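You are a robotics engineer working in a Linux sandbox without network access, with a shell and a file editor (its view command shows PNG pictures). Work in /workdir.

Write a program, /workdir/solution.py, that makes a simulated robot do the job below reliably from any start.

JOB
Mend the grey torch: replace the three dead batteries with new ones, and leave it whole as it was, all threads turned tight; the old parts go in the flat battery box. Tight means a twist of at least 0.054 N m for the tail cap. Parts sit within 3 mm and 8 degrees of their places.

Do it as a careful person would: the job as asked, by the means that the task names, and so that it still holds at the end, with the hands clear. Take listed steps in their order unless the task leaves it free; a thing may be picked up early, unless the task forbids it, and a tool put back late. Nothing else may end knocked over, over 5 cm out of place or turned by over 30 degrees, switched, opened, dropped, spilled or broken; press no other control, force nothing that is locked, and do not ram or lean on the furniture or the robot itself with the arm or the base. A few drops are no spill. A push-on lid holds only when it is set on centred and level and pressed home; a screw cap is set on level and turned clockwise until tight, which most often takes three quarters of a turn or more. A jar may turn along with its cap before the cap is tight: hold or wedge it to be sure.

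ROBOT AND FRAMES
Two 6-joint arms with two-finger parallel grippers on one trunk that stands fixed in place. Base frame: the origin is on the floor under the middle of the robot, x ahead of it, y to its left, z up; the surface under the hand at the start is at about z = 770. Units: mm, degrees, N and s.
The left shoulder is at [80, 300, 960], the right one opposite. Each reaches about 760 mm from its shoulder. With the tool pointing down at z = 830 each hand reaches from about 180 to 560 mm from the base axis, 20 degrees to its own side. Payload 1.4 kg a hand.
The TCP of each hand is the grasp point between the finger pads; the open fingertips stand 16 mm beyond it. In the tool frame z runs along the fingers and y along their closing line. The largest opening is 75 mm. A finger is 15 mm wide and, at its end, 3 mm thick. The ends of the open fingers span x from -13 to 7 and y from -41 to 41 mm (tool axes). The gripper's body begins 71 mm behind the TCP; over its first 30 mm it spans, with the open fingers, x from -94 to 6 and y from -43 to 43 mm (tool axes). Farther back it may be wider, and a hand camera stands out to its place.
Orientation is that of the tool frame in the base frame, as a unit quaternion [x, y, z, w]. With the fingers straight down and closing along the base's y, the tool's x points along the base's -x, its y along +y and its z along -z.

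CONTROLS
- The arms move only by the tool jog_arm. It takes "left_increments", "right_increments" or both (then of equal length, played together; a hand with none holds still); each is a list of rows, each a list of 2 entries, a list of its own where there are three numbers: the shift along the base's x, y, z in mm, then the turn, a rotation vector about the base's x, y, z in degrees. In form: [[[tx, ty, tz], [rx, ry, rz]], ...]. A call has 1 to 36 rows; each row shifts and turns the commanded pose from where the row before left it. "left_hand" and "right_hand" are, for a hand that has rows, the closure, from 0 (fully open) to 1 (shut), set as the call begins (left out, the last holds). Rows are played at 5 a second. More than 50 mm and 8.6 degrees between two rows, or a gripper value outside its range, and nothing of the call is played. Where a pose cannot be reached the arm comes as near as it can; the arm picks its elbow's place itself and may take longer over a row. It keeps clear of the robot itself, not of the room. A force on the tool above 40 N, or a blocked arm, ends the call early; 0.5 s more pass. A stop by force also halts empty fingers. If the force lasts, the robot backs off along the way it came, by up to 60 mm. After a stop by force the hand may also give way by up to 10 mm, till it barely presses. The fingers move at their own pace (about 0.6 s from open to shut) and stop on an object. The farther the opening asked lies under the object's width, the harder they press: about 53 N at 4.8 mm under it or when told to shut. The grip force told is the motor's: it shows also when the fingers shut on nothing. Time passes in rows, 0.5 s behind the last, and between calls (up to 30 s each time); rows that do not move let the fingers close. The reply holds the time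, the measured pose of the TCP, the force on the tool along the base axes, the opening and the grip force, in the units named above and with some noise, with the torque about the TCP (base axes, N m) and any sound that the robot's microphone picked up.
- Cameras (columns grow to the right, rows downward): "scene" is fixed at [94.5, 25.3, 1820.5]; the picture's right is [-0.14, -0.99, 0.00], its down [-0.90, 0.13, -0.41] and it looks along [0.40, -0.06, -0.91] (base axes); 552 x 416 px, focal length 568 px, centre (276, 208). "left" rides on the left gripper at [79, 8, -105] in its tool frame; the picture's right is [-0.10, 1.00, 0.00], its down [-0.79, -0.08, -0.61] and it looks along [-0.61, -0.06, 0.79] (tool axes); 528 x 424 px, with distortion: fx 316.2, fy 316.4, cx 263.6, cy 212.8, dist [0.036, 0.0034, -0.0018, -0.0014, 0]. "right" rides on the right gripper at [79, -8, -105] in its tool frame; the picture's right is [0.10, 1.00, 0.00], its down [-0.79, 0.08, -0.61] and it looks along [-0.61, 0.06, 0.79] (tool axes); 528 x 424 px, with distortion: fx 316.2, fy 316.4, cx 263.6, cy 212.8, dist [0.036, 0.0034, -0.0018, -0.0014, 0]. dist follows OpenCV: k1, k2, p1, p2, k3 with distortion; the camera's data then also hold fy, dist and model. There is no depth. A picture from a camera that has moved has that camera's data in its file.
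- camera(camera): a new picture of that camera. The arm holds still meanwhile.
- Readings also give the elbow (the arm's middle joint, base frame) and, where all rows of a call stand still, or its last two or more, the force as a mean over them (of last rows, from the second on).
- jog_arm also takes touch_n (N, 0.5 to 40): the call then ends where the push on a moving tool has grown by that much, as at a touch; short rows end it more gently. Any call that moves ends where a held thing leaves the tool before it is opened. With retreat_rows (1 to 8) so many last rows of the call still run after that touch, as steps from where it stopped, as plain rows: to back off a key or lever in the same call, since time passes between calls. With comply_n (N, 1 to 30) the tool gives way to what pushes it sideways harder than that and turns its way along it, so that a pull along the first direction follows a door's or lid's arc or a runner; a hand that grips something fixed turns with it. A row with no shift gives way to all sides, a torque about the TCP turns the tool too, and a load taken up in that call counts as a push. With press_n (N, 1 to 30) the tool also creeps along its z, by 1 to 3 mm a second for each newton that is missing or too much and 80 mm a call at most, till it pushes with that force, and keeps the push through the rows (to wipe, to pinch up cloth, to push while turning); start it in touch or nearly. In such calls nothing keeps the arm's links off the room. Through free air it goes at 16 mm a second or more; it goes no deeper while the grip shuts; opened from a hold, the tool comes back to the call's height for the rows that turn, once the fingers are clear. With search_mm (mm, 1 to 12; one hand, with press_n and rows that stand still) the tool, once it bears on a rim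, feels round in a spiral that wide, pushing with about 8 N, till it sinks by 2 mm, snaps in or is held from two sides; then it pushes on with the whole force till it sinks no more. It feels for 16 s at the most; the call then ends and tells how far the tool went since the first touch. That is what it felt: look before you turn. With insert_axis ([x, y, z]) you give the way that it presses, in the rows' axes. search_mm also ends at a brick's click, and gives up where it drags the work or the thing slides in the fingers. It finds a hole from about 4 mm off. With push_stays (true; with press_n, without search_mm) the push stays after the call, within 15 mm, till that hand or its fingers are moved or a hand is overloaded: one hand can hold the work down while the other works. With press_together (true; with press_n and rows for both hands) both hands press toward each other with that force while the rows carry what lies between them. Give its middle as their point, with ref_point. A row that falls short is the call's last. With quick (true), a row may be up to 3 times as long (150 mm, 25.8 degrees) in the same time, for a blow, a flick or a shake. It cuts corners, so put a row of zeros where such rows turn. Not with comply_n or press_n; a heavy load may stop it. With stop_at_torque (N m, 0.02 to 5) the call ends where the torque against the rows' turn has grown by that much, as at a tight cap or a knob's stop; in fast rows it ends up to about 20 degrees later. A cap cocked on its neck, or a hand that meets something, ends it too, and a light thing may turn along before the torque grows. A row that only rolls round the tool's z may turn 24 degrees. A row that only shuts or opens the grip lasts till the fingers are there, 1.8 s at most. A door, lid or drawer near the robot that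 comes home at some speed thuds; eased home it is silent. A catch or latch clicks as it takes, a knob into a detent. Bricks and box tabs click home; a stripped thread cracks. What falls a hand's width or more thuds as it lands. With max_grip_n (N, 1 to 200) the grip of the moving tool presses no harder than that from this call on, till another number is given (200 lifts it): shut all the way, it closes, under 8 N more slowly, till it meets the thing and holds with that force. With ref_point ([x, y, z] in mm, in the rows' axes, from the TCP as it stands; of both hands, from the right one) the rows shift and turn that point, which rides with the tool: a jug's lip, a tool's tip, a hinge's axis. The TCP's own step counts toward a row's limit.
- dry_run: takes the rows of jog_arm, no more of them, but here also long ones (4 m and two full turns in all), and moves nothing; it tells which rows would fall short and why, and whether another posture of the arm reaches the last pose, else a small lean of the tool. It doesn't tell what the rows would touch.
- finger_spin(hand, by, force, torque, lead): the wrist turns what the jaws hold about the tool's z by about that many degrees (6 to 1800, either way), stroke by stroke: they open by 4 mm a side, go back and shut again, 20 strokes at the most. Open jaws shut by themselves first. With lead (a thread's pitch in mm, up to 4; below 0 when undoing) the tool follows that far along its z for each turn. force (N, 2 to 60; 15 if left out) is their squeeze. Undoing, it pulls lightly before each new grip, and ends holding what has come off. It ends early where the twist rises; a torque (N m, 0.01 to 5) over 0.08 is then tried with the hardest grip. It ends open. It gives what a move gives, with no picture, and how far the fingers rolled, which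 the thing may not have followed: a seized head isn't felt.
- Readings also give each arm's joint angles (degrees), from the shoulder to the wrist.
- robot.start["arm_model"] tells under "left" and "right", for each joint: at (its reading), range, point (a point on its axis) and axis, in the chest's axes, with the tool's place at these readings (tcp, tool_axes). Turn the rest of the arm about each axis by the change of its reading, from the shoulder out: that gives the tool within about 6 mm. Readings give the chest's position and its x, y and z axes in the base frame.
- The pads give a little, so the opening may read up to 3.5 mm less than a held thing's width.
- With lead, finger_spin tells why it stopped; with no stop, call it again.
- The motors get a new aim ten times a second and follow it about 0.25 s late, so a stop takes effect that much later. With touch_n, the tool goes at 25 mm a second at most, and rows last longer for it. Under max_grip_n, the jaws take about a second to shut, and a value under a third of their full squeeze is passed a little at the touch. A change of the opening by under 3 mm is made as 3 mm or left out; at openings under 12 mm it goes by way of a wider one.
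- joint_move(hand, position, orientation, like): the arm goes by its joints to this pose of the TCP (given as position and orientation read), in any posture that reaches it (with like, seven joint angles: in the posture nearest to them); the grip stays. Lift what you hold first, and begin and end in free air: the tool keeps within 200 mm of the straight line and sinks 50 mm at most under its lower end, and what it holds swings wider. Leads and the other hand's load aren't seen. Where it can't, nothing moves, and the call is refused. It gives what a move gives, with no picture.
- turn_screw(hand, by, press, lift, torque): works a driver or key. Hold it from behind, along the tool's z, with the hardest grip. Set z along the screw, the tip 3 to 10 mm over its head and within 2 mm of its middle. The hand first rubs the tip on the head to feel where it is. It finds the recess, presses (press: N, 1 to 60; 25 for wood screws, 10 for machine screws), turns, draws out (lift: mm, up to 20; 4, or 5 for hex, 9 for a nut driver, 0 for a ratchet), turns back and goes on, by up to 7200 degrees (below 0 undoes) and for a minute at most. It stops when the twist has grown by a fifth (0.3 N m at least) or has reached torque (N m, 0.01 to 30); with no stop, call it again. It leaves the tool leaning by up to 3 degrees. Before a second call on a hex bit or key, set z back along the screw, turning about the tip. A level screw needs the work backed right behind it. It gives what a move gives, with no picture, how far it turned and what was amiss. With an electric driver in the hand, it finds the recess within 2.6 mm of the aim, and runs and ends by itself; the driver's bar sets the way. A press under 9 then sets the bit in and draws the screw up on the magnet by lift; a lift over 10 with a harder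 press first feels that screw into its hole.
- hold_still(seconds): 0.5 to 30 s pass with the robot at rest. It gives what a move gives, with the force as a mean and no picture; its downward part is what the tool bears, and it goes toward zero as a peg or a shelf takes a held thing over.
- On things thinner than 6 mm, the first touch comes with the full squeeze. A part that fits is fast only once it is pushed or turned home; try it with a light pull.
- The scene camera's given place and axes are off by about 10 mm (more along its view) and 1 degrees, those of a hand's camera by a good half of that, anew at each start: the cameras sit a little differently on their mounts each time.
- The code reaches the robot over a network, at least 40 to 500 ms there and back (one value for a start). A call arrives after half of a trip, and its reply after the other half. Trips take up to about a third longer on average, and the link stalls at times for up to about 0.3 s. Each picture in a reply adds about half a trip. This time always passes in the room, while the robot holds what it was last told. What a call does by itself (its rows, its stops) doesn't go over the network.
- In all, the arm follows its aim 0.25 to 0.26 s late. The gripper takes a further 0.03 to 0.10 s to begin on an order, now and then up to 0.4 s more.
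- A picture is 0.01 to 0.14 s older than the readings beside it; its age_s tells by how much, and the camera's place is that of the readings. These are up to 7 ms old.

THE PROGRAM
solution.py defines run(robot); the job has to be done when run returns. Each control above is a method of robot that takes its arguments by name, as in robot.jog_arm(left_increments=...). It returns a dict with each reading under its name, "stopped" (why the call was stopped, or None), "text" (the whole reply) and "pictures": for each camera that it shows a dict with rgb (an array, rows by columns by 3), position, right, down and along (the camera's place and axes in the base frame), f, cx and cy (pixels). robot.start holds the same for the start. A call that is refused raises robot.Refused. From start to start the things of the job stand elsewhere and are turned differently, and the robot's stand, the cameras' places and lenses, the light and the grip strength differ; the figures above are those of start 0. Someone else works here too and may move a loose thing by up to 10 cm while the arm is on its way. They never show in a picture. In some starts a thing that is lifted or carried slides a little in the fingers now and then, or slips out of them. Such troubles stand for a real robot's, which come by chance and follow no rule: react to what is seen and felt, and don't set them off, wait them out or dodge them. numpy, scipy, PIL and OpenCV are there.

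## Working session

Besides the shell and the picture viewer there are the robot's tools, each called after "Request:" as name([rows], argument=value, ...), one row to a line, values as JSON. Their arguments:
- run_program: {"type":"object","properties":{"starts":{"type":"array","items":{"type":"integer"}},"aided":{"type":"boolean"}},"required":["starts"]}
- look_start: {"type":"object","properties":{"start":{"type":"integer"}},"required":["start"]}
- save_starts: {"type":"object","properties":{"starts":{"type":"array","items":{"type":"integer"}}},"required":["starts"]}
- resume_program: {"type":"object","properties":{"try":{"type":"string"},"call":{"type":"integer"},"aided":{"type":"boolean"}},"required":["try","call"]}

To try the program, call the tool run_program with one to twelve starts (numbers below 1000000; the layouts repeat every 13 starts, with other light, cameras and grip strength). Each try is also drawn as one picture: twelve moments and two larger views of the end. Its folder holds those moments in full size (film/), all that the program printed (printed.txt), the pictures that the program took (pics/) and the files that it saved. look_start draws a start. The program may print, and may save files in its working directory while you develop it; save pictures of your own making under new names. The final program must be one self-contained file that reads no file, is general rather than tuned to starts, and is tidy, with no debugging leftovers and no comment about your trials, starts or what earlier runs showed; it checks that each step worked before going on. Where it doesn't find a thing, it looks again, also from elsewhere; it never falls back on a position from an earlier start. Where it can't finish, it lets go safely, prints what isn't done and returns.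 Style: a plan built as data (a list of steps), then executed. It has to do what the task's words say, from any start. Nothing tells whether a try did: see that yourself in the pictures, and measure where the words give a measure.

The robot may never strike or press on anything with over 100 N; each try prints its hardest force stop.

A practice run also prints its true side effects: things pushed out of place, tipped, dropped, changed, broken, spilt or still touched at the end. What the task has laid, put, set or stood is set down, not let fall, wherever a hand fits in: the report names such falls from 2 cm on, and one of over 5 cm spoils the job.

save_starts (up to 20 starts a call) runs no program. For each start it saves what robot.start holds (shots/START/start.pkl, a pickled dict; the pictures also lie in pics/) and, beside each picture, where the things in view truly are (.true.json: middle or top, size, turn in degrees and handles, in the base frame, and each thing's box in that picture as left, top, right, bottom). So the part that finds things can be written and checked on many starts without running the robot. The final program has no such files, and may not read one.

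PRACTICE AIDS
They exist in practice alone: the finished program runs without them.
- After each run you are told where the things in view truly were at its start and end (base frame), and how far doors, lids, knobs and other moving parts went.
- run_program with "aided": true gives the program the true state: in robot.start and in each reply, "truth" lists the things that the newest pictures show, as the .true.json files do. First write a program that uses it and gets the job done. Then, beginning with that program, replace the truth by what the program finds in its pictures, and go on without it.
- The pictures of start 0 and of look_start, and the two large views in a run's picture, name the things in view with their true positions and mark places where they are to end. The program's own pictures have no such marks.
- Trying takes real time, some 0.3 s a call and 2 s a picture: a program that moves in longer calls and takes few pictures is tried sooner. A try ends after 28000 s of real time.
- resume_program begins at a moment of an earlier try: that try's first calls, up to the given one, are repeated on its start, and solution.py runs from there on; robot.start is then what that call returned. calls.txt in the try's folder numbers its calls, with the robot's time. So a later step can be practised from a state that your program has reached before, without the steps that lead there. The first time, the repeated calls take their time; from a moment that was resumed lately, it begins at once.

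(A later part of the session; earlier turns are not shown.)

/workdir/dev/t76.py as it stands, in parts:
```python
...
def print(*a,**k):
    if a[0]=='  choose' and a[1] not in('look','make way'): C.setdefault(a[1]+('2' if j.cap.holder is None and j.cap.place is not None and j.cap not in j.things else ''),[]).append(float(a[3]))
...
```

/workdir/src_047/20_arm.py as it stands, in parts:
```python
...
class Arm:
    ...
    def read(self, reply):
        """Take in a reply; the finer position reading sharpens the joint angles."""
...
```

```bash
cd /workdir && cat src/64_handling.py && cat src/55_things.py
```

```text
    # -- finding things

    def look_at(self, arm, target, way, distance):
        """A picture of a place, taken as nearly along a given way as may be."""
        def eye(across, along, roll, far):
            gaze = np.stack([across, along, -np.ones_like(roll)], -1)
            return back(frame(target, gaze, heading(roll)), far) @ inv(GAZE)

        def lay_out(*values):
            tool = eye(*values)
            height = carry(tool, TIP * EZ)[:, 2] - self.room.top
            return (angle((tool @ GAZE)[:, :3, 2], way) / 8 + np.abs(values[3] - distance) / 50
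                    + shortfall(height, distance - 170, distance - 165)), [{arm: tool}]

        goal = eye(*self.choose([(-1, 1.5), (-1.2, 1.2), (-150, 150), (distance, distance + 90)],
                                lay_out, None, None, "look"))
        self.make_way(arm.other, goal, back(goal, -80))
        self.travel(arm, goal)
        return arm.look()

    def scan(self, arm, target, distance=310):
        """Pictures of a part of the table from three sides."""
        if arm.load is None and arm.width < 70:
            arm.jaws(75)
        target = np.r_[target[:2], self.room.top]
        outward = azimuth(target - arm.pivots[0])
        return [self.look_at(arm, target, heading(outward + side, -68), distance)
                for side in (-85, 0, 85)]

    def fit_resting(self, thing, guess, views, spread=4.0):
        upright = abs(guess[2, 2]) > 0.7
        about = frame(guess[:3, 3], EZ, guess[:3, 0 if upright else 2])
        turns = [0.3, 0.3, 0] if upright else [0, 1, spread]
        return fit_shape(thing.shape, guess, [spread, spread, 1.5] + turns, views, about)

    def spot(self, thing, views):
        """Search pictures for a resting thing, and note its place if it is there."""
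        allowed = (MAP[..., 0] > self.room.edge) & self.room.before_card(MAP)
        for each in self.things:
            if each is not thing and each.holder is None:
                allowed &= norm((MAP - each.at[:3, 3])[..., :2]) > 9
        shape, top, guesses = thing.shape, self.room.top, []
        length = shape.high - shape.low
        if shape in (TORCH_SHAPE, CAP_SHAPE):
            guesses = [(back(where, shape.high), match) for where, match
                       in sightings(views, power_symbol, (9, 9), top + length, allowed, 3)]
        for where, match in sightings(views, thing.likeness, (length, 2 * shape.radius),
                                      top + shape.radius, allowed, 2):
            guesses += [(back(frame(where[:3, 3], way * where[:3, 0], EZ),
                              (shape.low + shape.high) / 2), match) for way in (1, -1)]
        fits = [self.fit_resting(thing, guess, views) for guess, match in guesses if match > 0.2]
        print("  spot", thing.name, [round(float(m), 2) for _, m in guesses], [(w[:3, 3].round(), round(float(s), 2)) for w, s in fits])  #D
        axis = EZ if thing.at is None else thing.at[:3, 2]
        where, strength = max(fits, key=lambda fit: fit[1] + 0.1 * fit[0][:3, 2] @ axis,
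                              default=(None, 0))
        if strength > FOUND:
            thing.seen_at(where)
        return strength > FOUND

    def find(self, thing):
        """Look for a resting thing where it was last, and then all over the table."""
        places = [] if thing.at is None else [thing.at[:2, 3]]
        for place in places + [(380, 200), (400, 20), (400, -160), (400, 370)]:
            arm = max(self.arms, key=lambda arm: arm.sign * place[1] + 200 * (arm.load is None))
            if self.spot(thing, self.scan(arm, place)):
                thing.doubt = 360
                return
        raise Lost(thing)

    def fit_held(self, thing, guess, views):
        """One picture tells the distance poorly, so the likeliest place on the ray is taken."""
        lengthwise, tool = np.abs(thing.grip[:3, 2]), thing.holder.at
        own = views[0].side == thing.holder.side
        shifts = np.hypot([2, 1, 1.5] if own else 2.5, 3.5 * lengthwise * (1 - EY))
        turns = [1, 3, 1] * (1 - lengthwise)
        where, strength = fit_shape(thing.shape, guess, np.r_[shifts, turns], views, back(tool, -8))
        ray = unit(where[:3, 3] - views[0].camera[:3, 3])
        way, miss = np.array([ray, (where - guess)[:3, 3]]) @ tool[:3, :3] / shifts
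        return moved(where, -ray * (way @ miss) / (way @ way)), strength

    def measure(self, thing, view, needed=True):
        """Correct a thing's pose from a picture in which it should be about where expected."""
        if thing.holder is None:
            fit, guess, least = self.fit_resting, thing.at, FOUND * 0.8
        else:
            fit, guess, least = self.fit_held, thing.holder.at @ thing.squared(), FOUND / 2
        turned, doubt, shift = 0, 0, np.zeros(3)
        if thing.shape.fins:
            turned, doubt, shift = fit_turn(thing.shape, guess, np.hypot(thing.doubt, 5), view)
        where, strength = fit(thing, moved(guess, shift) @ twirl(turned), [view])
        print("  measure", TAP.n, view.side[0], thing.name, gap(where, thing.at).round(1), round(float(strength), 2), *([f"turn {turned:.0f}+-{doubt:.0f} err", TAP.phase(where)] if doubt else []))  #D
        if strength > least:
            thing.seen_at(where)
            thing.doubt = doubt
            if thing.holder is not None:
                own = thing.holder.side == view.side
                thing.grip = thing.sighted if own else thing.grip @ twirl(turned)
        elif needed:
            raise Lost(thing)
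        return strength > least

    def measure_both(self, *points):
        """Find how a point of the left hand's load stands to one of the right hand's load.
        Each camera counts for little along its own line of sight. Returns the last picture."""
        def places():
            return np.array([carry(arm.load.at, point) for arm, point in zip(self.arms, points)])

        spans, weights = [np.subtract(*places())], [np.eye(3) / 4 ** 2]
        for view in self.left.look(), self.right.look():
            if all([self.measure(arm.load, view, needed=False) for arm in self.arms]):
                rays = unit(places() - view.camera[:3, 3])
                spans.append(np.subtract(*places()))
                weights.append(inv(0.6 ** 2 * np.eye(3) + 3 ** 2 * rays.T @ rays))
        span = inv(sum(weights)) @ sum(map(np.dot, weights, spans))
        work = self.right.load
        print("  both", *[(s @ work.at[:3, :3]).round(1) for s in spans + [span]])  #D
        work.seen_at(moved(work.at, np.subtract(*places()) - span))
        return view

    # -- taking and leaving things

    def close_in(self, arm, thing, goal, within, distances=(55, 30, 0)):
        """Bring the open fingers around a thing by sight; goal() is the pose for that.
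        Returns the last picture."""
        self.travel(arm, back(goal(), distances[0]))
        self.measure(thing, arm.look())
        for here, there in zip(distances, distances[1:]):
            arm.settle(back(goal(), here), 6 if there else 4)
            arm.go(back(goal(), there), 3, pace=10)
            view = arm.look()
            self.measure(thing, view)
        arm.settle(goal(), within)
        return view

    def grip(self, arm, thing, grasp):
        if abs(arm.jaws(0, grasp.force) - grasp.width) > 3:
            print("  grip", arm.width)  #D
            arm.jaws(grasp.opening)
            arm.back_off(40)
            raise Trouble(f"the {arm.side} hand got no proper hold of the {thing.name}")
        print("  grip", TAP.n, thing.name, arm.width)  #D
        thing.grasp = grasp

    def tips_above_table(self, tool, width):
        tips = grid([-6, 5], [-width / 2 - 3, width / 2 + 3], [TIP])
        return shortfall(carry(tool, tips)[..., 2].min(-1) - self.room.top, 0, 2)

    def pick(self, arm, thing, grasp, cost=no_cost):
        """Lift a resting thing. cost(where, tool) tells which grips are to be preferred."""
        def lay_out(swivel, share):
            tool = aim(thing.at, grasp.grip(share), swivel)
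            return (cost(thing.at, tool) + angle((tool + tool @ GAZE)[:, :3, 2], -EZ) / 40
                    + self.tips_above_table(tool, grasp.opening),
                    [{arm: each} for each in (tool, back(tool, 55), raised(tool, 40))])

        swivel, share = self.choose([(-180, 180), (0, 1)], lay_out, grasp.opening, [thing],
                                    f"pick up the {thing.name}")

        def goal():
            return aim(thing.at, grasp.grip(share), swivel)

        self.make_way(arm.other, goal(), back(goal(), 70))
        arm.jaws(grasp.opening)
        self.close_in(arm, thing, goal, grasp.within)
        self.grip(arm, thing, grasp)
        thing.pass_to(arm)
        arm.go(raised(arm.at, 40), pace=6)

    def put_down(self, arm, cost=no_cost):
        """Set an arm's load, if any, on bare table. cost(where) tells which spots are best."""
        def lay_out(x, y, rise, bearing, swivel, share):
            where = placed(x, y, height, bearing, 90 * upright)
            tool = aim(raised(where, np.maximum(rise, 0)), thing.grip, swivel)
            later = aim(where, thing.usual.grip(share), swivel * upright)
            return (cost(where) + self.crowding(thing, where) + 5 * np.abs(tool[:, 2, 1])
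                    + self.tips_above_table(raised(tool, 2), arm.width + 12) + np.maximum(rise, 0),
                    [{arm: each} for each in (tool, back(tool, 55), raised(tool, 40))]
                    + [{thing.taker: later}, {thing.taker: back(later, 55)}])

        thing = arm.load
        if thing is None:
            return
        upright = thing.usual in UPRIGHT and bool(thing.grip[2, 2] < -0.3)
        height = self.room.top + (-thing.shape.low if upright else thing.shape.radius)
        x, y, rise, bearing, swivel, _ = self.choose(
            [(self.room.edge, 520), (-220, 420), (-20, 10), (-180, 180),
             (-180, 180) if upright else (-12, 12), (0, 1)],
            lay_out, thing.usual.opening, [thing], f"set down the {thing.name}")
        where = placed(x, y, height + max(rise, 0), bearing, 90 * upright)
        self.set_down(arm, aim(where, thing.grip, swivel))

    def crowding(self, thing, where):
        """A cost for leaving a thing near others, or where it may roll off the table."""
        balls = place_balls(where, thing.shape.balls)
        gaps = [(self.room.leeway(balls[..., :3]) - balls[..., 3]).min(-1)]
        gaps += [ball_gap(balls, place_balls(each.at, each.shape.balls)) - 8
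                 for each in self.things if each is not thing and each.holder is None]
        brink = np.maximum(self.room.edge + 110 - where[:, 0, 3], 0) / 60
        return shortfall(np.min(gaps, 0), 8, 40) + brink + np.abs(where[:, 1, 2])

    def set_down(self, arm, goal):
        """Lower the load to the tool pose goal. The fingers first fence it in till it is still."""
        thing = arm.load
        self.make_way(arm.other, goal, back(goal, 70))
        self.travel(arm, raised(goal, 35))
        where = goal @ thing.grip
        self.check_grip(arm)
        goal = where @ inv(thing.grip)
        arm.go(raised(goal, 5), 1.5, pace=8)
        arm.settle(raised(goal, 0.5), 0.8, tries=5)
        thing.pass_to(None)
        width = arm.width
        arm.jaws(width + 5)
        arm.play([], 6)
        arm.jaws(min(width + 16, 75))
        arm.back_off(50)
        self.measure(thing, arm.look())

    def check_grip(self, arm):
        """Look how the load lies in the fingers."""
        self.measure(arm.load, arm.look(), needed=False)

    def meet(self, thing, poses, what, cost=no_cost, slope=(-70, 70), tilts=(0,)):
        """Take a held thing to where the other hand can work on it, also after some tilts.

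        poses(where, swivel, share) lists the poses that this hand has to take if the thing is
        at where. swivel and share are free to choose; the best ones are returned."""
        def holding(x, y, z, bearing, elevation, swivel, tilt=0):
            return aim(placed(x, y, z, bearing, elevation + tilt), thing.grip, swivel)

        def lay_out(*values):
            tools = [holding(*values[:6], tilt) for tilt in tilts]
            moments = [{arm: tool, arm.other: other} for tool in tools
                       for other in poses(tool @ thing.grip, *values[6:])]
            (tool, other), where = moments[0].values(), tools[0] @ thing.grip
            moments += [{arm: each[arm], arm.other: back(each[arm.other], 55)}
                        for each in (moments[0], moments[len(moments) // len(tilts) - 1])]
            backhanded = 6 * np.maximum(arm.other.sign * other[:, 1, 2], 0)
            return (self.room.peril(where[:, :3, 3]) + backhanded + cost(where, other),
                    moments + [{arm: back(tool, 45)}])

        arm = thing.holder
        values = self.choose(
            [(max(self.room.edge, 220), 440), (-120, 140), (850, 1000), (-180, 180), slope,
             (-100, 100), (-180, 180), (0, 1)], lay_out, 45, [each.load for each in self.arms], what)
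        tool = holding(*values[:6])
        self.make_way(arm.other, tool)
        self.travel(arm, tool)
        arm.settle(tool, 2)
        self.check_grip(arm)
        return values[6:]

    def hand_over(self, thing, grasp, cost=no_cost):
        def poses(where, swivel, share):
            return [aim(where, grasp.grip(share), swivel)]

        def cramped(where, tool):
            room = finger_gap((tool, grasp.width, grasp.opening),
                              (where @ inv(thing.grip), giver.width, giver.width + 20))
            return cost(where, tool) + np.maximum(3 - room, 0) ** 2 / 2

        giver, taker = thing.holder, thing.holder.other
        choice = self.meet(thing, poses, f"hand over the {thing.name}", cramped)
        taker.jaws(grasp.opening)
        self.close_in(taker, thing, lambda: poses(thing.at, *choice)[0], grasp.within)
        self.grip(taker, thing, grasp)
        thing.pass_to(taker)
        self.let_go(giver)

    def let_go(self, arm):
        """Leave a thing to the other hand."""
        self.relax()
        arm.jaws(min(arm.width + 20, 75))
        arm.back_off(45)

    def bring_near(self, thing, arm):
        """Lift a thing in whatever way it allows, and set it down where it is easy to take."""
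        def cost(where, tool):
            return 6 * (inv(tool) @ where)[:, 2, 2] * (usual in UPRIGHT)

        shape, usual = thing.shape, thing.usual
        anyhow = Grasp((shape.low + shape.high) / 2, TIP - shape.radius / 2, [(-180, 180)],
                       usual.opening, usual.width, usual.force)
        for helper in arm, arm.other:
            self.put_down(helper)
            with suppress(OutOfReach):
                self.pick(helper, thing, anyhow, cost)
                return self.put_down(helper)

    def hold(self, arm, thing, grasp, cost=no_cost):
        """See to it that an arm has a thing in a certain grasp."""
        if arm.load is thing and thing.grasp is grasp:
            return
        self.put_down(arm)
        if thing.holder is not None:
            return self.hand_over(thing, grasp, cost)
        try:
            self.pick(arm, thing, grasp, cost)
        except OutOfReach:
            self.bring_near(thing, arm)
            raise

    def recover(self, trouble):
        """Part the hands, and look for what has slipped from them or is not where it was."""
        if self.room is None:
            return
        if isinstance(trouble, Lost) and trouble.thing.holder is None:
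            self.missing.add(trouble.thing)
        self.left.held_width = self.right.held_width = 0
        self.relax()
        for arm in self.arms:
            if arm.lag > 20:
                arm.command = arm.q
            if arm.load is not None and arm.width < 4:
                self.missing.add(arm.load)
                arm.load.pass_to(None)
        for arm in sorted(self.arms, key=lambda arm: arm.load is not None):
            if arm.load is None:
                arm.jaws(min(arm.width + 6, 75))
            if self.clearance({arm: arm.true_q[None], arm.other: arm.other.true_q}) < 12:
                if arm.load is not None and arm.other.load is None:
                    arm.go(raised(arm.at, 40), pace=8)
                else:
                    arm.back_off(45)
        for arm in self.arms:
            if arm.load is not None and arm.width < arm.load.grasp.width - 5:
                self.put_down(arm)
            arm.held_width = arm.width
        for thing in list(self.missing):
            self.find(thing)
            self.missing.remove(thing)


# ---------------------------------------------------------------- the things of the job

class Thing:
    """A loose part. Its z axis points to the torch's tail, or to a cell's plus end.

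    likeness tells how to spot it. It is always set down so that the arm taker can lift it
    again with the grasp usual."""

    def __init__(self, name, shape, likeness, taker, usual):
        self.name, self.shape, self.likeness = name, shape, likeness
        self.taker, self.usual = taker, usual
        self.place = None                  # its pose, while it rests
        self.holder = self.grasp = None    # the arm that holds it, and how
        self.grip = None                   # its pose in that arm's tool,
        self.sighted = None                # and the same as the other hand last saw it
        self.doubt = 360                   # how far it may be turned about its axis unseen
        self.spills = False                # whether its z axis must never point down

    @property
    def at(self):
        return self.place if self.holder is None else self.holder.at @ self.sighted

    def seen_at(self, where):
        self.place = where
        if self.holder is not None:
            self.sighted = inv(self.holder.at) @ where

    def squared(self):
        """Its grip, centred and squared as the fingers make it."""
        axis = self.grip[:3, 2]
        axis = axis * (EY if abs(axis[1]) > 0.7 else 1 - EY)
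        return frame(self.grip[:3, 3] * (1 - EY), axis, self.grip[:3, 0])

    def pass_to(self, arm):
        """Note that an arm, or none, holds it from now on."""
        self.place = self.at
        if self.holder is not None:
            self.holder.load = None
        self.holder = arm
        if arm is not None:
            arm.load, arm.held_width, self.grip = self, arm.width, inv(arm.at) @ self.place
            self.grip = self.sighted = self.squared()
        self.doubt = np.hypot(self.doubt, 12)


class Grasp:
    """A way to hold a round thing, at any turn about its axis.

    The point of the axis at the height along lies depth beyond the TCP. At a pitch of 0 the
    axis points along the tool's x, and at 90 to the wrist; pitches holds the ranges allowed."""

    def __init__(self, along, depth, pitches, opening, width, force, within=0.8):
        self.along, self.depth, self.pitches = along, depth, np.array(pitches, float)
        self.opening, self.width, self.force, self.within = opening, width, force, within

    def pitch(self, share):
        index, rest = np.divmod(np.minimum(share, 0.999) * len(self.pitches), 1)
        low, high = self.pitches[np.int_(index)].T
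        return low + rest * (high - low)

    def grip(self, share):
        """The thing's pose in the tool; share (0 to 1) picks one of the pitches."""
        return back(frame([-0.4, 0, self.depth], heading(0, -self.pitch(share)), EY), self.along)


class EndGrasp(Grasp):
    """A grasp with a finger on each end."""

    def grip(self, share):
        return frame([-1.5, 0, self.depth], heading(self.pitch(share)), EZ)


class EitherWay(Grasp):
    """A grasp for a thing whose ends are alike: along counts toward the camera's side."""

    def grip(self, share):
        return back(super().grip(share), -2 * self.along * (self.pitch(share) > 90))


def twirl(degrees):
    return spin(np.multiply.outer(degrees, EZ))


def placed(x, y, z, bearing, elevation):
    """A round thing's pose, given by its place and the heading of its axis."""
    place = np.stack(np.broadcast_arrays(x, y, z), -1)
    return frame(place, heading(bearing, elevation), heading(bearing + 90))


def aim(where, grip, swivel):
    """The tool's pose for a grip on a round thing. The swivel about the thing's axis is
    counted from where the fingers point down or, at an upright thing, ahead."""
    around = frame(where[..., :3, 3], where[..., :3, 2],
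                   np.where(np.abs(where[..., 2:3, 2]) > 0.95, EX, -EZ))
    return around @ twirl(swivel - azimuth(grip[..., 2, :3] + 0.2 * grip[..., 0, :3])) @ inv(grip)


def facing(grip):
    """The same grip on a round thing, but with its x axis toward the wrist."""
    return frame(grip[..., :3, 3], grip[..., :3, 2], -EZ)


def raised(a, height):
    return pose(np.multiply.outer(height, EZ)) @ a


END_OVER_END = spin(180 * EX)
BY_TAIL = Grasp(43, 0, [(40, 95)], 56, 27.5, 45, within=1)
BY_BARREL = Grasp(10, 7, [(-8, -8)], 50, 27.5, 50, within=1)
BY_CAP = Grasp(3.5, TIP, [(90, 90)], 46, 27.5, 30)
BY_ENDS = EndGrasp(0, 7, [(90, 90), (-90, -90)], 72, 52.8, 45)
BY_WAIST = Grasp(6, 6.5, [(180, 180)], 42, 20.5, 45, within=1)
FOR_TURNING = EitherWay(6, 6.5, [(0, 0), (180, 180)], 42, 20.5, 45, within=1)
BY_TOP = Grasp(8, 13.5, [(25, 37), (143, 155)], 28, 9.4, 30)
BY_MIDDLE = Grasp(-7, 14, [(0, 0), (180, 180)], 24, 9, 50)
BY_NEAR_END = EitherWay(12, 13.5, [(20, 30), (200, 210)], 24, 9.4, 30)
BY_FAR_END = EitherWay(-12, 13.5, [(12, 26), (192, 206)], 24, 9.4, 30)
FROM_SLOT = Grasp(0, 15, [(0, 0), (180, 180)], 15, 8.6, 200)
UPRIGHT = (BY_TAIL, BY_CAP)                # the grasps for things that stand
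```

```bash
cd /workdir && cat src/45_shapes.py
```

```text
# ---------------------------------------------------------------- shapes in pictures

def to_fingers(points, narrow, wide):
    """About how far points of the tool frame lie from the fingers, at any opening between two."""
    x, y, z = np.moveaxis(points, -1, 0)
    outer = wide / 2 + np.maximum(6.3 - 0.175 * z, 3.5 - 0.41 * z)
    return np.max([z - TIP - 0.7, -71 - z, x - 6.5, -75 - x, 0.66 * (z - TIP) - 0.75 * (x + 7),
                   narrow / 2 - np.abs(y), np.abs(y) - outer], 0)


def finger_gap(*hands):
    """The room between the fingers of two hands, each given by its pose and two openings."""
    gaps = []
    for (tool, *widths), (other, *others) in hands, hands[::-1]:
        balls = place_balls(inv(other) @ tool, np.vstack([finger_balls(each) for each in widths]))
        gaps.append((to_fingers(balls[..., :3], *others) - balls[..., 3]).min(-1))
    return np.minimum(*gaps)


def in_hand(points, width):
    """Which points of the tool frame lie within the fingers or the gripper's body."""
    in_body = (np.abs(points - [-44, 0, -85]) < [50, 45, 22]).all(-1)
    return in_body | (to_fingers(points, width, width) < 0)


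def in_the_way(points, view, shape):
    """Which points lay within the hands at the time of a view, or in loads other than shape."""
    hidden = [in_hand(carry(inv(tool), points), width) for tool, width in view.hands]
    hidden += [other.holds(carry(inv(where), points)) for other, where in view.loads
               if other is not shape]
    return np.any(hidden, 0)


def pieces(points, outward, paint):
    """An edge cut into pieces of six points, each with its outward way and paint."""
    outward = np.broadcast_to(outward, points.shape)
    return [(p, o.mean(0), paint) for p, o in zip(points.reshape(-1, 6, 3), outward.reshape(-1, 6, 3))]


class Tub:
    """The shape of an open box, with its origin in the middle of its top. What lies in it is
    given as pairs of a pose and a shape."""

    def __init__(self, size, contents):
        self.size, self.contents = size, contents

    def inset(self, points):
        """How far points lie within the inner faces of the walls."""
        return (self.size[:2] / 2 - 3 - np.abs(points[..., :2])).min(-1)

    def holds(self, points):
        inside = (np.abs(self.inset(points) + 1.2) < 0.6) & (points[..., 2] < -0.6)
        for where, shape in self.contents:
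            inside |= shape.holds(carry(inv(where), points))
        return inside

    def edges(self, eye):
        result = []
        for side in range(0, 360, 90):
            ways = heading(side) + np.linspace(-0.75, 0.75, 48)[:, None] * heading(side + 90)
            for inset, depth, paint in (0, 0.5, "red"), (0, 0.5, None), (2.3, 0.5, None), (1, self.size[2], None):
                result += pieces(ways * (self.size / 2 - inset) - depth * EZ, heading(side), paint)
        for where, shape in self.contents:
            result += [(carry(where, points), where[:3, :3] @ outward, paint)
                       for points, outward, paint in shape.edges(carry(inv(where), eye))]
        return result


class Shape:
    """A thing made of rods along its z axis: (x, y, radius, lower end, upper end, paint).
    Rings (radius, height, paint) are marks on it, and fins are given by their azimuth."""

    def __init__(self, *rods, rings=(), fins=()):
        self.rods, self.rings, self.fins = rods, rings, fins
        self.radius = max(rod[2] for rod in rods)
        self.low, self.high = min(rod[3] for rod in rods), max(rod[4] for rod in rods)
        inset = min(0.7 * self.radius, (self.high - self.low) / 2)
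        self.balls = grid([0], [0], np.linspace(self.low + inset, self.high - inset, 4),
                          [self.radius])

    def holds(self, points):
        inside = np.zeros(points.shape[:-1], bool)
        for x, y, radius, low, high, _ in self.rods:
            inside |= ((norm(points[..., :2] - (x, y)) < radius - 0.2)
                       & (points[..., 2] > low + 0.1) & (points[..., 2] < high - 0.1))
        for fin in self.fins:
            local = points @ turn(EZ * fin) - FIN[0] / 2 * EX
            inside |= (np.abs(local) < FIN / 2 - 0.05).all(-1)
        return inside

    def edges(self, eye):
        """Short pieces of the outline as seen from eye: points, outward ways and paint."""
        def along(low, high):
            return np.linspace(low + 0.5, high - 0.5, 6 * round((high - low) / 7))[:, None] * EZ

        result = []
        for x, y, radius, low, high, paint in self.rods:
            middle = np.array([x, y, 0])
            facing = azimuth(eye - middle)
            half = np.degrees(np.arccos(min(1, radius / norm((eye - middle)[:2]))))
            for way in heading(facing - half), heading(facing + half):
                result += pieces(middle + radius * way + along(low, high), way, paint)
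            ways = heading(facing + (np.linspace(-60, 60, 18) if radius < 6 else np.r_[0:360:5]))
            for end, way in (low, -EZ), (high, EZ):
                result += pieces(middle + radius * ways + end * EZ, way, paint)
        for radius, height, paint in self.rings:
            ways = heading(np.r_[0:360:5 if radius > 6 else 10])
            result += pieces(radius * ways + height * EZ, ways, paint)
        for fin, side in itertools.product(self.fins, (-1, 1)):
            way = side * heading(fin + 90)
            result += pieces(FIN[0] * heading(fin) + FIN[1] / 2 * way + along(-22, 22), way, None)
        return result


class Outline:
    """A shape's visible edges in one view, and how the picture looks across each of them."""

    def __init__(self, shape, where, view, reach):
        eye = carry(inv(where), view.camera[:3, 3])
        points, outward, paints = map(np.array, zip(*shape.edges(eye)))
        ends = points[:, [0, 2, 5], None]
        sight = ends + unit(eye - ends) * np.r_[0.6:25:0.6, 25:100:2][:, None]
        hidden = shape.holds(sight) | in_the_way(carry(where, sight), view, shape)
        pixels = view.project(carry(where, points))
        seen = ~hidden.any((1, 2)) & (sample(view.free, pixels) > 0).all(1)
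        self.view, self.points, pixels = view, carry(where, points[seen]), pixels[seen]
        normals = unit(pixels[:, -1] - pixels[:, 0])[:, ::-1] * [1, -1]
        beyond = view.project(carry(where, points[seen, 2] + outward[seen])) - pixels[:, 2]
        self.normals = normals * np.where((beyond * normals).sum(1) < 0, -1, 1)[:, None]
        steps = np.arange(-4 * reach - 4, 4 * reach + 5) / 4
        across = pixels[:, :, None] + steps[:, None] * self.normals[:, None, None]
        colours = sample(np.exp(view.tone - view.ground), across).mean(1)
        level = gaussian_filter1d(colours.mean(2), 20)[:, 4:-4, None]
        drop = (colours[:, :-8] - colours[:, 8:]) / level
        contrast = norm(drop) / 0.2 + (paints[seen] == "olive")[:, None] * np.clip(
            drop @ [-25, 25, 0], 0, 1)
        for paint, weights in PAINTS.items():
            contrast = np.where((paints[seen] == paint)[:, None], np.maximum(drop @ weights, 0),
                                contrast)
        ridge = -gaussian_filter1d(drop.sum(2), 2, order=1) * 20
        self.scores = np.log1p(np.where((paints[seen] == "line")[:, None], np.maximum(ridge, 0),
                                        contrast))

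    def slopes(self, about):
        """By how many pixels each piece moves for a step along and about the axes of a pose."""
        middles = self.points.mean(1)
        nudges = np.array([about @ moved(np.eye(4), step) @ inv(about) for step in np.eye(6) / 10])
        shifts = self.view.project(carry(nudges, middles)) - self.view.project(middles)
        return 10 * (shifts * self.normals).sum(2)


def fit_shape(shape, guess, spread, views, about=None):
    """The pose near guess at which the shape's outline suits the views best.

    spread tells how far off the guess may be, along and about the axes of a pose. Returns
    the pose and by how much the edges there stand out."""
    def rate(steps):
        columns = np.float32(4 * (steps @ slopes + reach))
        rows = np.broadcast_to(np.arange(len(table), dtype=np.float32), columns.shape).copy()
        edges = cv2.remap(table, columns, rows, cv2.INTER_LINEAR).sum(1)
        return edges - 0.5 * norm(steps + total) ** 2

    spread, random = np.array(spread, float), np.random.default_rng(0)
    about = pose(guess[:3, 3]) if about is None else about
    where, total = guess, np.zeros(6)
    for reach, count, blurs in (48, 15000, (2.5, 1.6, 1)), (16, 0, (1.5, 1, 0.6, 0.3)):
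        outlines = [Outline(shape, where, view, reach) for view in views]
        scores = np.vstack([outline.scores for outline in outlines])
        if len(scores) < 6:
            return guess, 0.0
        scores -= scores.mean(1, keepdims=True)
        slopes = np.hstack([outline.slopes(about) for outline in outlines]) * spread[:, None]
        steps = np.vstack([np.zeros((100, 6)), random.normal(size=(count, 6))])
        for blur in blurs:
            table = np.float32(gaussian_filter1d(scores, 4 * blur))
            scatter = inv(slopes @ slopes.T / len(table) / (0.5 * blur) ** 2 + 5 / blur * np.eye(6))
            for _ in range(3):
                best = steps[np.argsort(-rate(steps))[:100]]
                tries = random.multivariate_normal(np.zeros(6), scatter, (20, 100)) + best
                steps = np.vstack([best, *tries])
        step = steps[np.argsort(-rate(steps))[:1 if count else 20]].mean(0)
        strength = rate(step[None])[0] / len(table)
        change = about @ moved(np.eye(4), step * spread) @ inv(about)
        where, about, total = change @ where, change @ about, total + step
    return where, strength


def plus_end(cell, view, facing=None):
    """Above 0 if the ring that is printed near a cell's plus end lies up the pose's z axis.
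    facing is the azimuth of the side to be looked at, if not the one toward the camera."""
    if facing is None:
        facing = azimuth(carry(inv(cell), view.camera[:3, 3]))
    heights = np.outer([1, -1], np.arange(8, 15.5, 0.5))[..., None] + [-2.5, 0, 2.5]
    skin = 5.2 * heading(facing + np.arange(-36, 37, 6)) + heights[..., None, None] * EZ
    green = sample(view.tone[..., 1], view.project(carry(cell, skin)))
    steps = green[:, :, 1:2] - green[:, :, ::2]
    ring = np.percentile([steps.min(2), -steps.max(2)], 20, axis=-1).max((0, 2))
    print("  ring", ring)  #D
    return ring[0] - ring[1]


def wide_contact(end, view):
    """How clearly the wide contact on the carrier's tail end shows, near a pose."""
    square = frame(end[:3, 3], view.camera[:3, 3] - end[:3, 3], view.camera[:3, 0])
    middles = carry(square, grid(*[np.arange(-3, 3.1, 0.25)] * 2, [0]))
    ways = heading(np.r_[0:360:15]) @ end[:3, :3].T
    inner, outer = (sample(view.tone[..., 0], view.project(middles[:, None] + radius * ways))
                    for radius in (3, 8))
    return ((inner - outer).mean(1) / (inner.std(1) + outer.std(1) + 0.02)).max()


def cross_section(shape, turns, distance):
    """What an eye out on the x axis sees across the carrier, for each of its turns: 0 for
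    nothing, 1 to 3 for the fins, less a half for their rims, 4 for red and 5 for white."""
    parts = [(1.07 * (x + 1j * y), 4.8, 4 + (paint == "white"))
             for x, y, _, _, _, paint in shape.rods if paint]
    parts += [(out * np.exp(1j * np.radians(fin)), 0.55, number - 0.5 * (out == 11))
              for number, fin in enumerate(shape.fins, 1) for out in np.arange(0.5, 11.1, 0.5)]
    centres, radii, labels = map(np.array, zip(*parts))
    rays = np.exp(1j * np.arctan2(np.arange(-14, 14.1, 0.25), -distance))
    seen = (centres * np.exp(1j * np.radians(turns))[:, None, None] - distance) / rays[:, None]
    chords = radii ** 2 - seen.imag ** 2
    depths = np.where(chords > 0, seen.real - np.sqrt(np.abs(chords)), np.inf)
    return np.where(np.isfinite(depths.min(-1)), labels[depths.argmin(-1)], 0)


def stripes(shape, where, view):
    """The tones along the y axis of a pose, each taken over a stretch of its z axis."""
    points = carry(where, grid([0], np.arange(-20, 20.1, 0.25), np.linspace(-17, 17, 24)))
    sight = points + unit(view.camera[:3, 3] - points) * np.r_[2:25, 25:100:3][:, None, None]
    tones = view.values(view.tone - view.ground, points)
    tones[in_the_way(sight, view, shape).any(0)] = np.nan
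    tones = tones.reshape(-1, 24, 3).swapaxes(0, 1)
    return np.where(np.isfinite(tones).sum(0) < 4, np.nan, consensus(tones))


def match_stripes(labels, tones):
    """How likely the tones are for each cross section and each shift of it, as logarithms."""
    def change(values):
        return np.diff(np.float64(values), axis=1, append=0)

    cell, fin, outer = labels > 3, (labels > 0) & (labels < 4), np.abs(change(labels > 0))
    at_side = cv2.dilate(outer, np.ones((1, 7))) > 0
    crease = fin & (change(fin) == 0) & (change(np.ceil(labels)) != 0)
    (red, green, blue), step = tones.T, np.roll(tones, -3, 0) - np.roll(tones, 2, 0)
    rise, edge = np.arcsinh(step[:, 0] / 0.25), np.arcsinh(norm(step) / 0.15)
    line = np.arcsinh((np.roll(blue, 4) + np.roll(blue, -4) - 2 * blue) / 0.3)
    redness, light = np.clip((red - green) / 0.6, 0, 1), np.clip(blue, -1, 1.5)
    shade = np.clip(red - np.percentile(np.nan_to_num(red[32:-32], nan=-2), 92), -2, 0.2)
    clues = [(change(cell) * ~at_side, 1.28 * rise),
             (np.abs(change(cell)) * ~at_side, 0 * red - 1.29),
             (change(cell) * at_side, 0.48 * rise),
             (change(labels == 4), 0.41 * np.arcsinh(step @ [5, -5, 0])),
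             (outer, 1.83 * edge),
             (crease, 0.55 * edge - 0.8),
             (labels == 4, 0.21 * redness + 0.052 * shade - 0.137),
             (labels == 5, 0.042 * shade),
             (fin, 0.036 * edge - 0.083 * redness - 0.053 * light - 0.061),
             ((labels % 1 > 0) & ~at_side, -0.185 * line)]
    return sum(where @ sliding_window_view(np.nan_to_num(worth), labels.shape[1]).T
               for where, worth in clues)


def fit_turn(shape, guess, doubt, view):
    """By how much the carrier is turned about its axis from a guess that has some doubt.
    Returns that turn, the doubt that is left, and the shift across the line of sight."""
    square = frame(guess[:3, 3], guess[:3, 2], view.camera[:3, 3] - guess[:3, 3])
    tones = max((stripes(shape, square @ spin(slope * EX), view) for slope in range(-6, 7, 2)),
                key=lambda tones: np.nansum((tones[5:] - tones[:-5]) ** 2))
    turns, shifts = np.arange(-180, 180, 2.5), np.arange(-6, 6.1, 0.25)
    labels = cross_section(shape, turns + azimuth((inv(square) @ guess)[:3, 0]),
                           carry(inv(square), view.camera[:3, 3])[0])
    odds = match_stripes(labels, tones) - ((shifts / 2.5) ** 2 + (turns[:, None] / doubt) ** 2) / 2
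    odds = np.exp(odds - odds.max())
    best = odds.sum(1).argmax()
    doubt = np.sqrt(np.average(wrap(turns - turns[best], 120) ** 2, weights=odds.sum(1)))
    return turns[best], doubt, shifts[odds[best].argmax()] * square[:3, 1]


PAINTS = {"red": [6.0, -3, -3], "white": [0.0, 2, 6], "on wood": [-4.5, 0, 8]}
FIN = np.array([11.5, 1.0, 49])
SLOTS = (0, 120, 240)
SEAT = 6.6
SPRUNG = 1.7                               # by how much its spring shifts a cell toward plus
PLUS_FACE = frame(21.3 * EZ, EX, EZ)       # on a cell
CARRIER_END = 26.2
FRONT_RIM = pose([12, 0, -CARRIER_END])    # on the carrier
MOUTH = 38.0                               # from the middle of the torch to its open end
SPIGOT = np.array([12.5, 0, -3.8])          # a point on the lip of the cap's threaded ring
BARREL = [(0, 0, 16, -54, -21, "olive"), (0, 0, 14.1, -21, MOUTH, "olive")]
GROOVES = [(15.3, -20.5, "line"), (14.1, -14, "line"), (14.1, 17, "line"), (14.1, 27.2, "line")]
BODY_SHAPE = Shape(*BARREL, rings=GROOVES + [(12.4, MOUTH, None)])
TORCH_SHAPE = Shape(BARREL[0], (0, 0, 14.1, -21, 52.5, "olive"),
                    rings=GROOVES + [(14.1, 37.3, "line"), (10.5, 52.5, None), (2.8, 52.5, "white")])
CAP_SHAPE = Shape((0, 0, 14.1, 0, 14.5, "olive"), (0, 0, SPIGOT[0], SPIGOT[2], 0, None),
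                  rings=[(10.5, 14.5, None), (2.8, 14.5, "white")])
DEAD_SHAPE = Shape((0, 0, 5.2, -22, 21.3, "red"))
FRESH_SHAPE = Shape((0, 0, 5.2, -22, 21.3, "white"), rings=[(5.1, 21.3, None), (5.2, 11.8, "line")])
RACKED_SHAPE = Shape((0, 0, 5.2, -6, 21.3, None), rings=FRESH_SHAPE.rings)
FILLED_HOLE = Shape((0, 0, 5.2, -6, 21.3, "on wood"))


def carrier_shape(paints):
    discs = [(0, 0, 12, -CARRIER_END, -24.2, None), (0, 0, 12, 24.2, CARRIER_END, None)]
    cells = [(*SEAT * heading(slot)[:2], 5.2, -21.5, 21.5, paint)
             for slot, paint in zip(SLOTS, paints) if paint]
    return Shape(*discs, *cells, fins=[slot + 60 for slot in SLOTS])
```

```bash
cd /workdir && grep -h proud runs/047_start*/log.txt | cut -c1-170
```

```text
  proud 419 [ -0.6   0.1 -18.4   3.9   0.1  21.4] 0.98 [1.7, 1.2]
  proud 435 [ -0.4  -0.  -18.1   0.1  -0.   21.9] 1.63 [1.2, 1.2]
  proud 616 [ -2.4  -0.  -17.3   0.4  -0.   22.6] 0.31 [1.6, 1.2]
  proud 631 [  0.1  -0.  -19.3  -0.5  -0.   20.6] 1.04 [1.2, 1.2]
  proud 869 [  1.4   0.  -17.5   1.5   0.   22.5] 1.07 [1.5, 1.2]
  proud 882 [  2.1   0.1 -17.6  -0.5   0.1  22.3] 1.22 [1.2, 1.2]
  proud 894 [ -0.    0.  -17.2   0.1   0.   22.8] 1.53 [1.2, 1.2]
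  proud 400 [ -1.9   0.  -19.6  -1.    0.   20.4] 0.94 [1.2, 1.8]
  proud 414 [ -0.4  -0.2 -19.5  -0.8  -0.2  20.5] 1.55 [1.2, 1.4]
  proud 598 [ -0.4  -0.1 -17.9   2.1  -0.2  22.1] 1.21 [1.2, 1.6]
  proud 615 [ -0.5  -0.2 -19.4  -0.1  -0.2  20.6] 1.54 [1.2, 1.2]
  proud 785 [  0.3  -0.  -17.5  -0.7  -0.   22.5] 0.96 [1.4, 1.2]
  proud 797 [ -0.2   0.2 -17.   -0.4   0.2  23. ] 1.52 [1.2, 1.2]
  proud 403 [ -0.9   0.2 -19.6   0.3   0.2  20.4] 1.17 [1.5, 1.2]
  proud 418 [ -0.2   0.1 -19.6  -0.2   0.1  20.4] 1.64 [1.2, 1.2]
  proud 612 [ -0.4   0.4 -17.   -0.8   0.4  23. ] 1.02 [1.8, 1.2]
  proud 627 [ -0.4   0.2 -16.5  -0.5   0.1  23.5] 1.62 [1.2, 1.2]
  proud 795 [ -1.6  -0.  -19.7  -1.9  -0.   20.3] 0.57 [1.2, 1.9]
  proud 809 [  0.1  -0.2 -19.7  -0.1  -0.2  20.3] 1.36 [1.2, 1.4]
  proud 405 [  0.2  -0.4 -17.6   1.1  -0.4  22.3] 1.07 [1.2, 1.6]
  proud 419 [  0.2  -0.3 -19.6  -0.2  -0.4  20.4] 1.56 [1.2, 1.3]
  proud 615 [  0.1   0.3 -17.4   0.8   0.3  22.6] 1.12 [1.5, 1.2]
  proud 629 [ -0.4   0.2 -17.1  -0.3   0.2  22.9] 1.49 [1.2, 1.2]
  proud 802 [ -0.9  -0.  -17.9   0.   -0.   22.1] 1.07 [1.6, 1.2]
  proud 816 [ -0.3   0.  -17.9  -0.3   0.1  22.1] 1.45 [1.2, 1.2]
  proud 459 [  0.6   0.3 -17.6  -0.8   0.3  22.3] 0.89 [1.2, 1.5]
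  proud 476 [ -0.7   0.3 -17.4  -0.5   0.2  22.6] 1.25 [1.2, 1.2]
  proud 654 [ -0.9  -0.  -17.4   0.1  -0.   22.6] 1.07 [1.2, 1.6]
  proud 671 [ -0.3  -0.1 -19.8  -0.1  -0.2  20.2] 1.63 [1.2, 1.2]
  proud 849 [ -0.2   0.4 -16.9  -1.9   0.4  23.1] 0.76 [1.2, 1.6]
  proud 868 [ -0.9   0.3 -17.1  -1.2   0.3  22.9] 1.34 [1.2, 1.3]
  proud 462 [ -0.3  -0.1 -17.3   0.2  -0.1  22.7] 0.92 [1.5, 1.2]
  proud 475 [ -0.1  -0.1 -17.4  -0.1  -0.1  22.6] 1.56 [1.2, 1.2]
  proud 646 [ -0.1  -0.1 -19.8  -0.8  -0.1  20.2] 1.04 [1.6, 1.2]
  proud 660 [ -0.3   0.  -18.9  -0.6   0.   21.1] 1.6 [1.2, 1.2]
  proud 833 [ -0.8  -0.2 -17.3  -0.1  -0.2  22.7] 0.94 [1.5, 1.2]
  proud 847 [ -0.5  -0.2 -19.5  -0.5  -0.2  20.5] 1.51 [1.2, 1.2]
  proud 392 [ -0.9   0.1 -18.8  -1.2   0.   21.2] 0.84 [1.2, 1.7]
  proud 408 [ -0.1   0.  -18.9  -0.1   0.   21.1] 1.45 [1.2, 1.3]
  proud 584 [  1.5  -0.3 -17.7  -1.7  -0.3  22.2] 0.93 [1.2, 1.5]
  proud 597 [ -0.2  -0.2 -17.1  -0.3  -0.3  22.9] 1.7 [1.2, 1.2]
  proud 752 [ -1.1   0.2 -20.1  -0.3   0.2  19.9] 1.05 [1.6, 1.2]
  proud 768 [ -0.5   0.3 -19.7  -0.1   0.3  20.3] 1.69 [1.2, 1.2]
  proud 442 [ -1.    0.  -19.1  -0.2   0.   20.9] 0.81 [1.5, 1.2]
  proud 456 [ -0.8  -0.2 -17.   -0.2  -0.2  22.9] 1.24 [1.2, 1.2]
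  proud 634 [  1.9   0.2 -17.4   1.8   0.1  22.6] 1.16 [1.5, 1.2]
  proud 648 [  0.    0.1 -19.6   0.    0.1  20.4] 1.64 [1.2, 1.2]
  proud 819 [ -1.   -0.  -17.7  -2.1  -0.   22.3] 0.43 [1.7, 1.2]
  proud 834 [  0.1  -0.  -18.   -0.5  -0.   22. ] 1.17 [1.2, 1.3]
  proud 456 [ -0.8  -0.  -17.2  -0.6  -0.1  22.8] 0.96 [1.5, 1.2]
  proud 472 [ -0.2  -0.2 -17.3   0.   -0.2  22.7] 1.66 [1.2, 1.2]
  proud 664 [ -0.4   0.  -20.1  -0.   -0.   19.9] 0.64 [1.2, 1.5]
  proud 441 [  3.2   0.  -17.4   3.1   0.   22.6] 1.18 [1.7, 1.2]
  proud 457 [ -0.1   0.  -19.6   0.3   0.   20.4] 1.46 [1.2, 1.2]
  proud 816 [ -0.5  -0.  -17.5   3.9  -0.   22.3] 0.4 [1.2, -0.0]
  proud 837 [ -0.2   0.1 -16.5   0.2   0.1  23.5] 0.33 [1.2, -0.0]
  proud 855 [  3.1   0.  -21.7  -0.7  -0.   18.2] 0.18 [1.2, -0.0]
  proud 873 [  1.    0.  -16.7  -0.2   0.   23.3] 0.12 [1.2, -0.0]
```

```bash
cd /workdir && grep -h -A1 proud runs/047_start*/log.txt | grep -v '^--' | paste - - | awk '{gsub(/\[[^]]*\]/,"",$0); print}' | head -0; python3 - <<'E'
import glob,re
for f in sorted(glob.glob('/workdir/runs/047_start*/log.txt')):
    L=open(f).read().split('\n')
    out=[]
    for i,l in enumerate(L):
        if 'proud' in l:
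            m=re.match(r'\s*proud (\d+) \[.*?\] (\S+)',l)
            if not m: continue
            r=re.findall(r'-?[\d.]+',L[i+1])
            out.append(f"{m[1]}:{m[2]}/{float(r[0]):.2f},{float(r[1]):.2f}")
    print(f[-10:-8],' '.join(out))
E
sed -n '/mark.*fetch new cell 2/,$p' runs/047_start51/log.txt | grep -v choose | cut -c1-150 | head -120
```

```text
39 419:0.98/0.68,0.00 435:1.63/0.67,-0.00 616:0.31/0.60,-0.03 631:1.04/0.62,-0.00 869:1.07/0.66,-0.02 882:1.22/0.64,-0.01 894:1.53/0.64,-0.00
40 400:0.94/0.47,-0.00 414:1.55/0.41,-0.01 598:1.21/0.60,-0.00 615:1.54/0.57,-0.01 785:0.96/0.69,-0.00 797:1.52/0.74,-0.00
41 403:1.17/0.75,-0.02 418:1.64/0.79,-0.00 612:1.02/0.77,0.13 627:1.62/0.79,-0.00 795:0.57/0.34,-0.00 809:1.36/0.78,-0.01
42 405:1.07/0.43,-0.01 419:1.56/0.39,-0.01 615:1.12/0.78,0.00 629:1.49/0.71,-0.01 802:1.07/0.71,-0.01 816:1.45/0.50,-0.00
43 459:0.89/0.40,-0.02 476:1.25/0.41,-0.01 654:1.07/0.57,-0.01 671:1.63/0.49,-0.00 849:0.76/0.70,-0.01 868:1.34/0.71,0.00
44 462:0.92/0.28,-0.01 475:1.56/0.23,0.00 646:1.04/0.57,-0.01 660:1.6/0.61,-0.00 833:0.94/0.30,-0.01 847:1.51/0.23,-0.00
45 392:0.84/0.47,-0.01 408:1.45/0.47,-0.01 584:0.93/0.67,-0.01 597:1.7/0.67,-0.03 752:1.05/0.76,-0.01 768:1.69/0.75,-0.01
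46 442:0.81/0.63,-0.03 456:1.24/0.65,-0.02 634:1.16/0.72,-0.00 648:1.64/0.74,-0.01 819:0.43/0.78,0.11 834:1.17/0.81,-0.01
49 456:0.96/0.45,-0.01 472:1.66/0.33,-0.00 664:0.64/0.04,-0.01
51 441:1.18/0.81,-0.00 457:1.46/0.82,-0.01 816:0.4/0.08,-0.02 837:0.33/-0.06,-0.02 855:0.18/-0.02,-0.07 873:0.12/-0.02,-0.05
== mark 623 t=970 fetch new cell 2 04:32 267 MB
  measure 624 r carrier [ 1.3 -0.3  0.8 -2.7  0.6 -0. ] 0.52 turn 2+-4 err -6
  askew [1.42]
  measure 627 l new cell [-1.6  3.2 -2.   0.5  0.8  0.1] 1.67
  measure 639 l new cell [-1.1 -0.7 -1.3  0.4  0.7  0.2] 1.74
  measure 649 l new cell [ 0.9 -0.2 -1.   0.3  0.5 -0.2] 1.64
  unsettled 659 [ 0.89 -3.06 -0.84 -0.98  0.11  0.  ]
  grip 0.0
put in new cell 2: the left hand got no proper hold of the new cell
  TROUBLE 662 ['carry_out', 'put_in_cell', 'seat_cell', 'hold', 'pick', 'grip']
  measure 665 r carrier [-0.1 -0.1 -0.1  0.   0.1  0.1] 0.56 turn 0+-3 err -1
  askew [1.41]
  measure 668 l new cell [ 2.4  2.4 -0.4  0.1  0.2  0.1] 1.81
  measure 676 l new cell [ 0.3  0.5 -0.2 -0.  -0.1 -0.2] 1.81
  measure 683 l new cell [-0.9  0.  -0.2 -0.  -0.1  0.1] 1.68
  unsettled 693 [ 0.22 -3.18 -0.88 -1.36 -1.01 -0.39]
  grip 0.0
put in new cell 2: the left hand got no proper hold of the new cell
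  TROUBLE 696 ['carry_out', 'put_in_cell', 'seat_cell', 'hold', 'pick', 'grip']
  measure 699 r carrier [ 0.2  0.2 -0.   0.   0.   0.1] 0.53 turn 0+-3 err 0
  askew [1.42]
  measure 702 l new cell [ 2.   1.9 -0.   0.   0.  -2. ] 0.02
put in new cell 2: the new cell is not where it should be
  TROUBLE 702 ['carry_out', 'put_in_cell', 'seat_cell', 'hold', 'pick', 'close_in', 'measure']
  spot new cell [0.9, 0.9, 0.53, 0.53] [(array([319., 440., 774.]), 1.46), (array([319., 440., 774.]), 1.68), (array([417., 511., 776.]), 0.45), (arra
  measure 712 r carrier [ 0.   0.1  0.   0.  -0.   0.1] 0.52 turn 0+-3 err -2
  askew [1.42]
  measure 715 l new cell [ 0.9  0.7 -0.3  0.1  0.2 -0.1] 1.78
  measure 725 l new cell [ 0.3 -0.1 -0.8  0.3  0.5  0. ] 1.78
  measure 736 l new cell [ 0.4  0.  -0.1  0.1  0.2  0.1] 1.68
  unsettled 746 [ 1.24 -3.72 -1.9  -0.8  -0.46  0.23]
  grip 747 new cell 8.7
  measure 749 l new cell [0. 0. 0. 0. 0. 0.] 0.0
  measure 755 r carrier [ 0.5  0.6  0.2  4.6  0.8 -2. ] 0.43 turn -5+-4 err 4
  measure 757 l carrier [-0.9  0.3 -0.3 -0.  -0.1 -0.2] 0.77 turn 0+-5 err 4
  unsettled 775 [ 2.33 -4.76  4.52  0.68  0.19  0.23]
  measure 776 l carrier [ 0.   0.1 -0.2  2.4  0.2 -0.9] 0.9 turn -2+-6 err 8
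  unsettled 786 [ 3.45 -4.73  3.65  0.75  0.39  0.2 ]
  measure 788 l new cell [ 0.  0.  0. -0.  0.  0.] 0.0
  measure 788 l carrier [-0.3 -0.1  0.3 -0.1  0.5  0.1] 0.75 turn 0+-7 err 7
  measure 788 r new cell [-1.2 -1.1 -0.3 -0.4  0.7 -0.8] 1.45
  measure 788 r carrier [ 1.3 -0.5  0.2 -2.2 -0.7  0.9] 0.47 turn 2+-6 err 5
  both [16.2  5.7 -4. ] [15.6  6.9 -2. ] [15.8  6.2 -2. ]
  ring [ 0.75 -0.  ]
  unsettled 799 [ 2.96 -4.5   5.66  0.59  0.26  0.28]
  unsettled 810 [ 3.35 -5.86  4.53  0.78 -0.05  0.64]
  ran 813 0 4 [ -1.8 -22.5  -5.7]
  measure 816 r carrier [-0.4  0.4  0.8  8.9  3.  -3.7] 0.48 turn -10+-9 err 10
  proud 816 [ -0.5  -0.  -17.5   3.9  -0.   22.3] 0.4 [1.2, -0.0]
  ring [ 0.08 -0.02]
  unsettled 830 [ 3.53 -5.45  4.05  0.65  0.11  0.46]
  push 832 3.4000000000000004 [ -3.8 -19.9  -3. ]
  push 833 8.5 [-18.5 -39.5  38.5]
  measure 837 r carrier [ 0.4  0.5  0.6  2.6  0.2 -0.2] 0.47 turn -2+-7 err 17
  proud 837 [ -0.2   0.1 -16.5   0.2   0.1  23.5] 0.33 [1.2, -0.0]
  ring [-0.06 -0.02]
  unsettled 848 [ 1.03 -6.38  0.18  0.73  1.1   0.02]
  push 850 4.0 [  1.1 -23.1   1.1]
  push 851 10.0 [-19.  -52.5  53.3]
  measure 855 r carrier [ 0.9 -0.1  0.3  2.1  1.  -1.1] 0.31 turn -2+-7 err 14
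  proud 855 [  3.1   0.  -21.7  -0.7  -0.   18.2] 0.18 [1.2, -0.0]
  ring [-0.02 -0.07]
  unsettled 866 [ 0.29 -5.85 -0.75  1.27  1.6   0.77]
  push 868 4.800000000000001 [  4.7 -21.3   3.7]
  push 869 12.0 [-26.9 -48.7  38.7]
  ! 872 jog_arm None ['left hand out of reach, approached as far as the arm can: row 1 (row 1: joint 6 at its end (1 is at the shoulder); short by 13.
  measure 873 r carrier [-0.8 -0.4  0.2  0.4 -1.  -0.1] 0.39 turn 0+-6 err 22
  proud 873 [  1.    0.  -16.7  -0.2   0.   23.3] 0.12 [1.2, -0.0]
  ring [-0.02 -0.05]
put in new cell 2: the new cell is not where it should be
  TROUBLE 873 ['carry_out', 'put_in_cell']
    cost [2.23] [ 382.  -105.5  927.6  -17.9]
      [('right', array([  4.,  40., 129., -47.,   7., 127.]), np.float64(-6.0))] room [15.6]
put in new cell 2: there is no room or reach to make way
    cost [2.24] [ 365.4 -105.1  930.3  -17.9]
      [('right', array([  4.,  39., 133., -57.,   7., 127.]), np.float64(-7.0))] room [17.6]
put in new cell 2: there is no room or reach to make way
FAILED put in new cell 2
== mark 878 t=1251 end 04:41 267 MB
```

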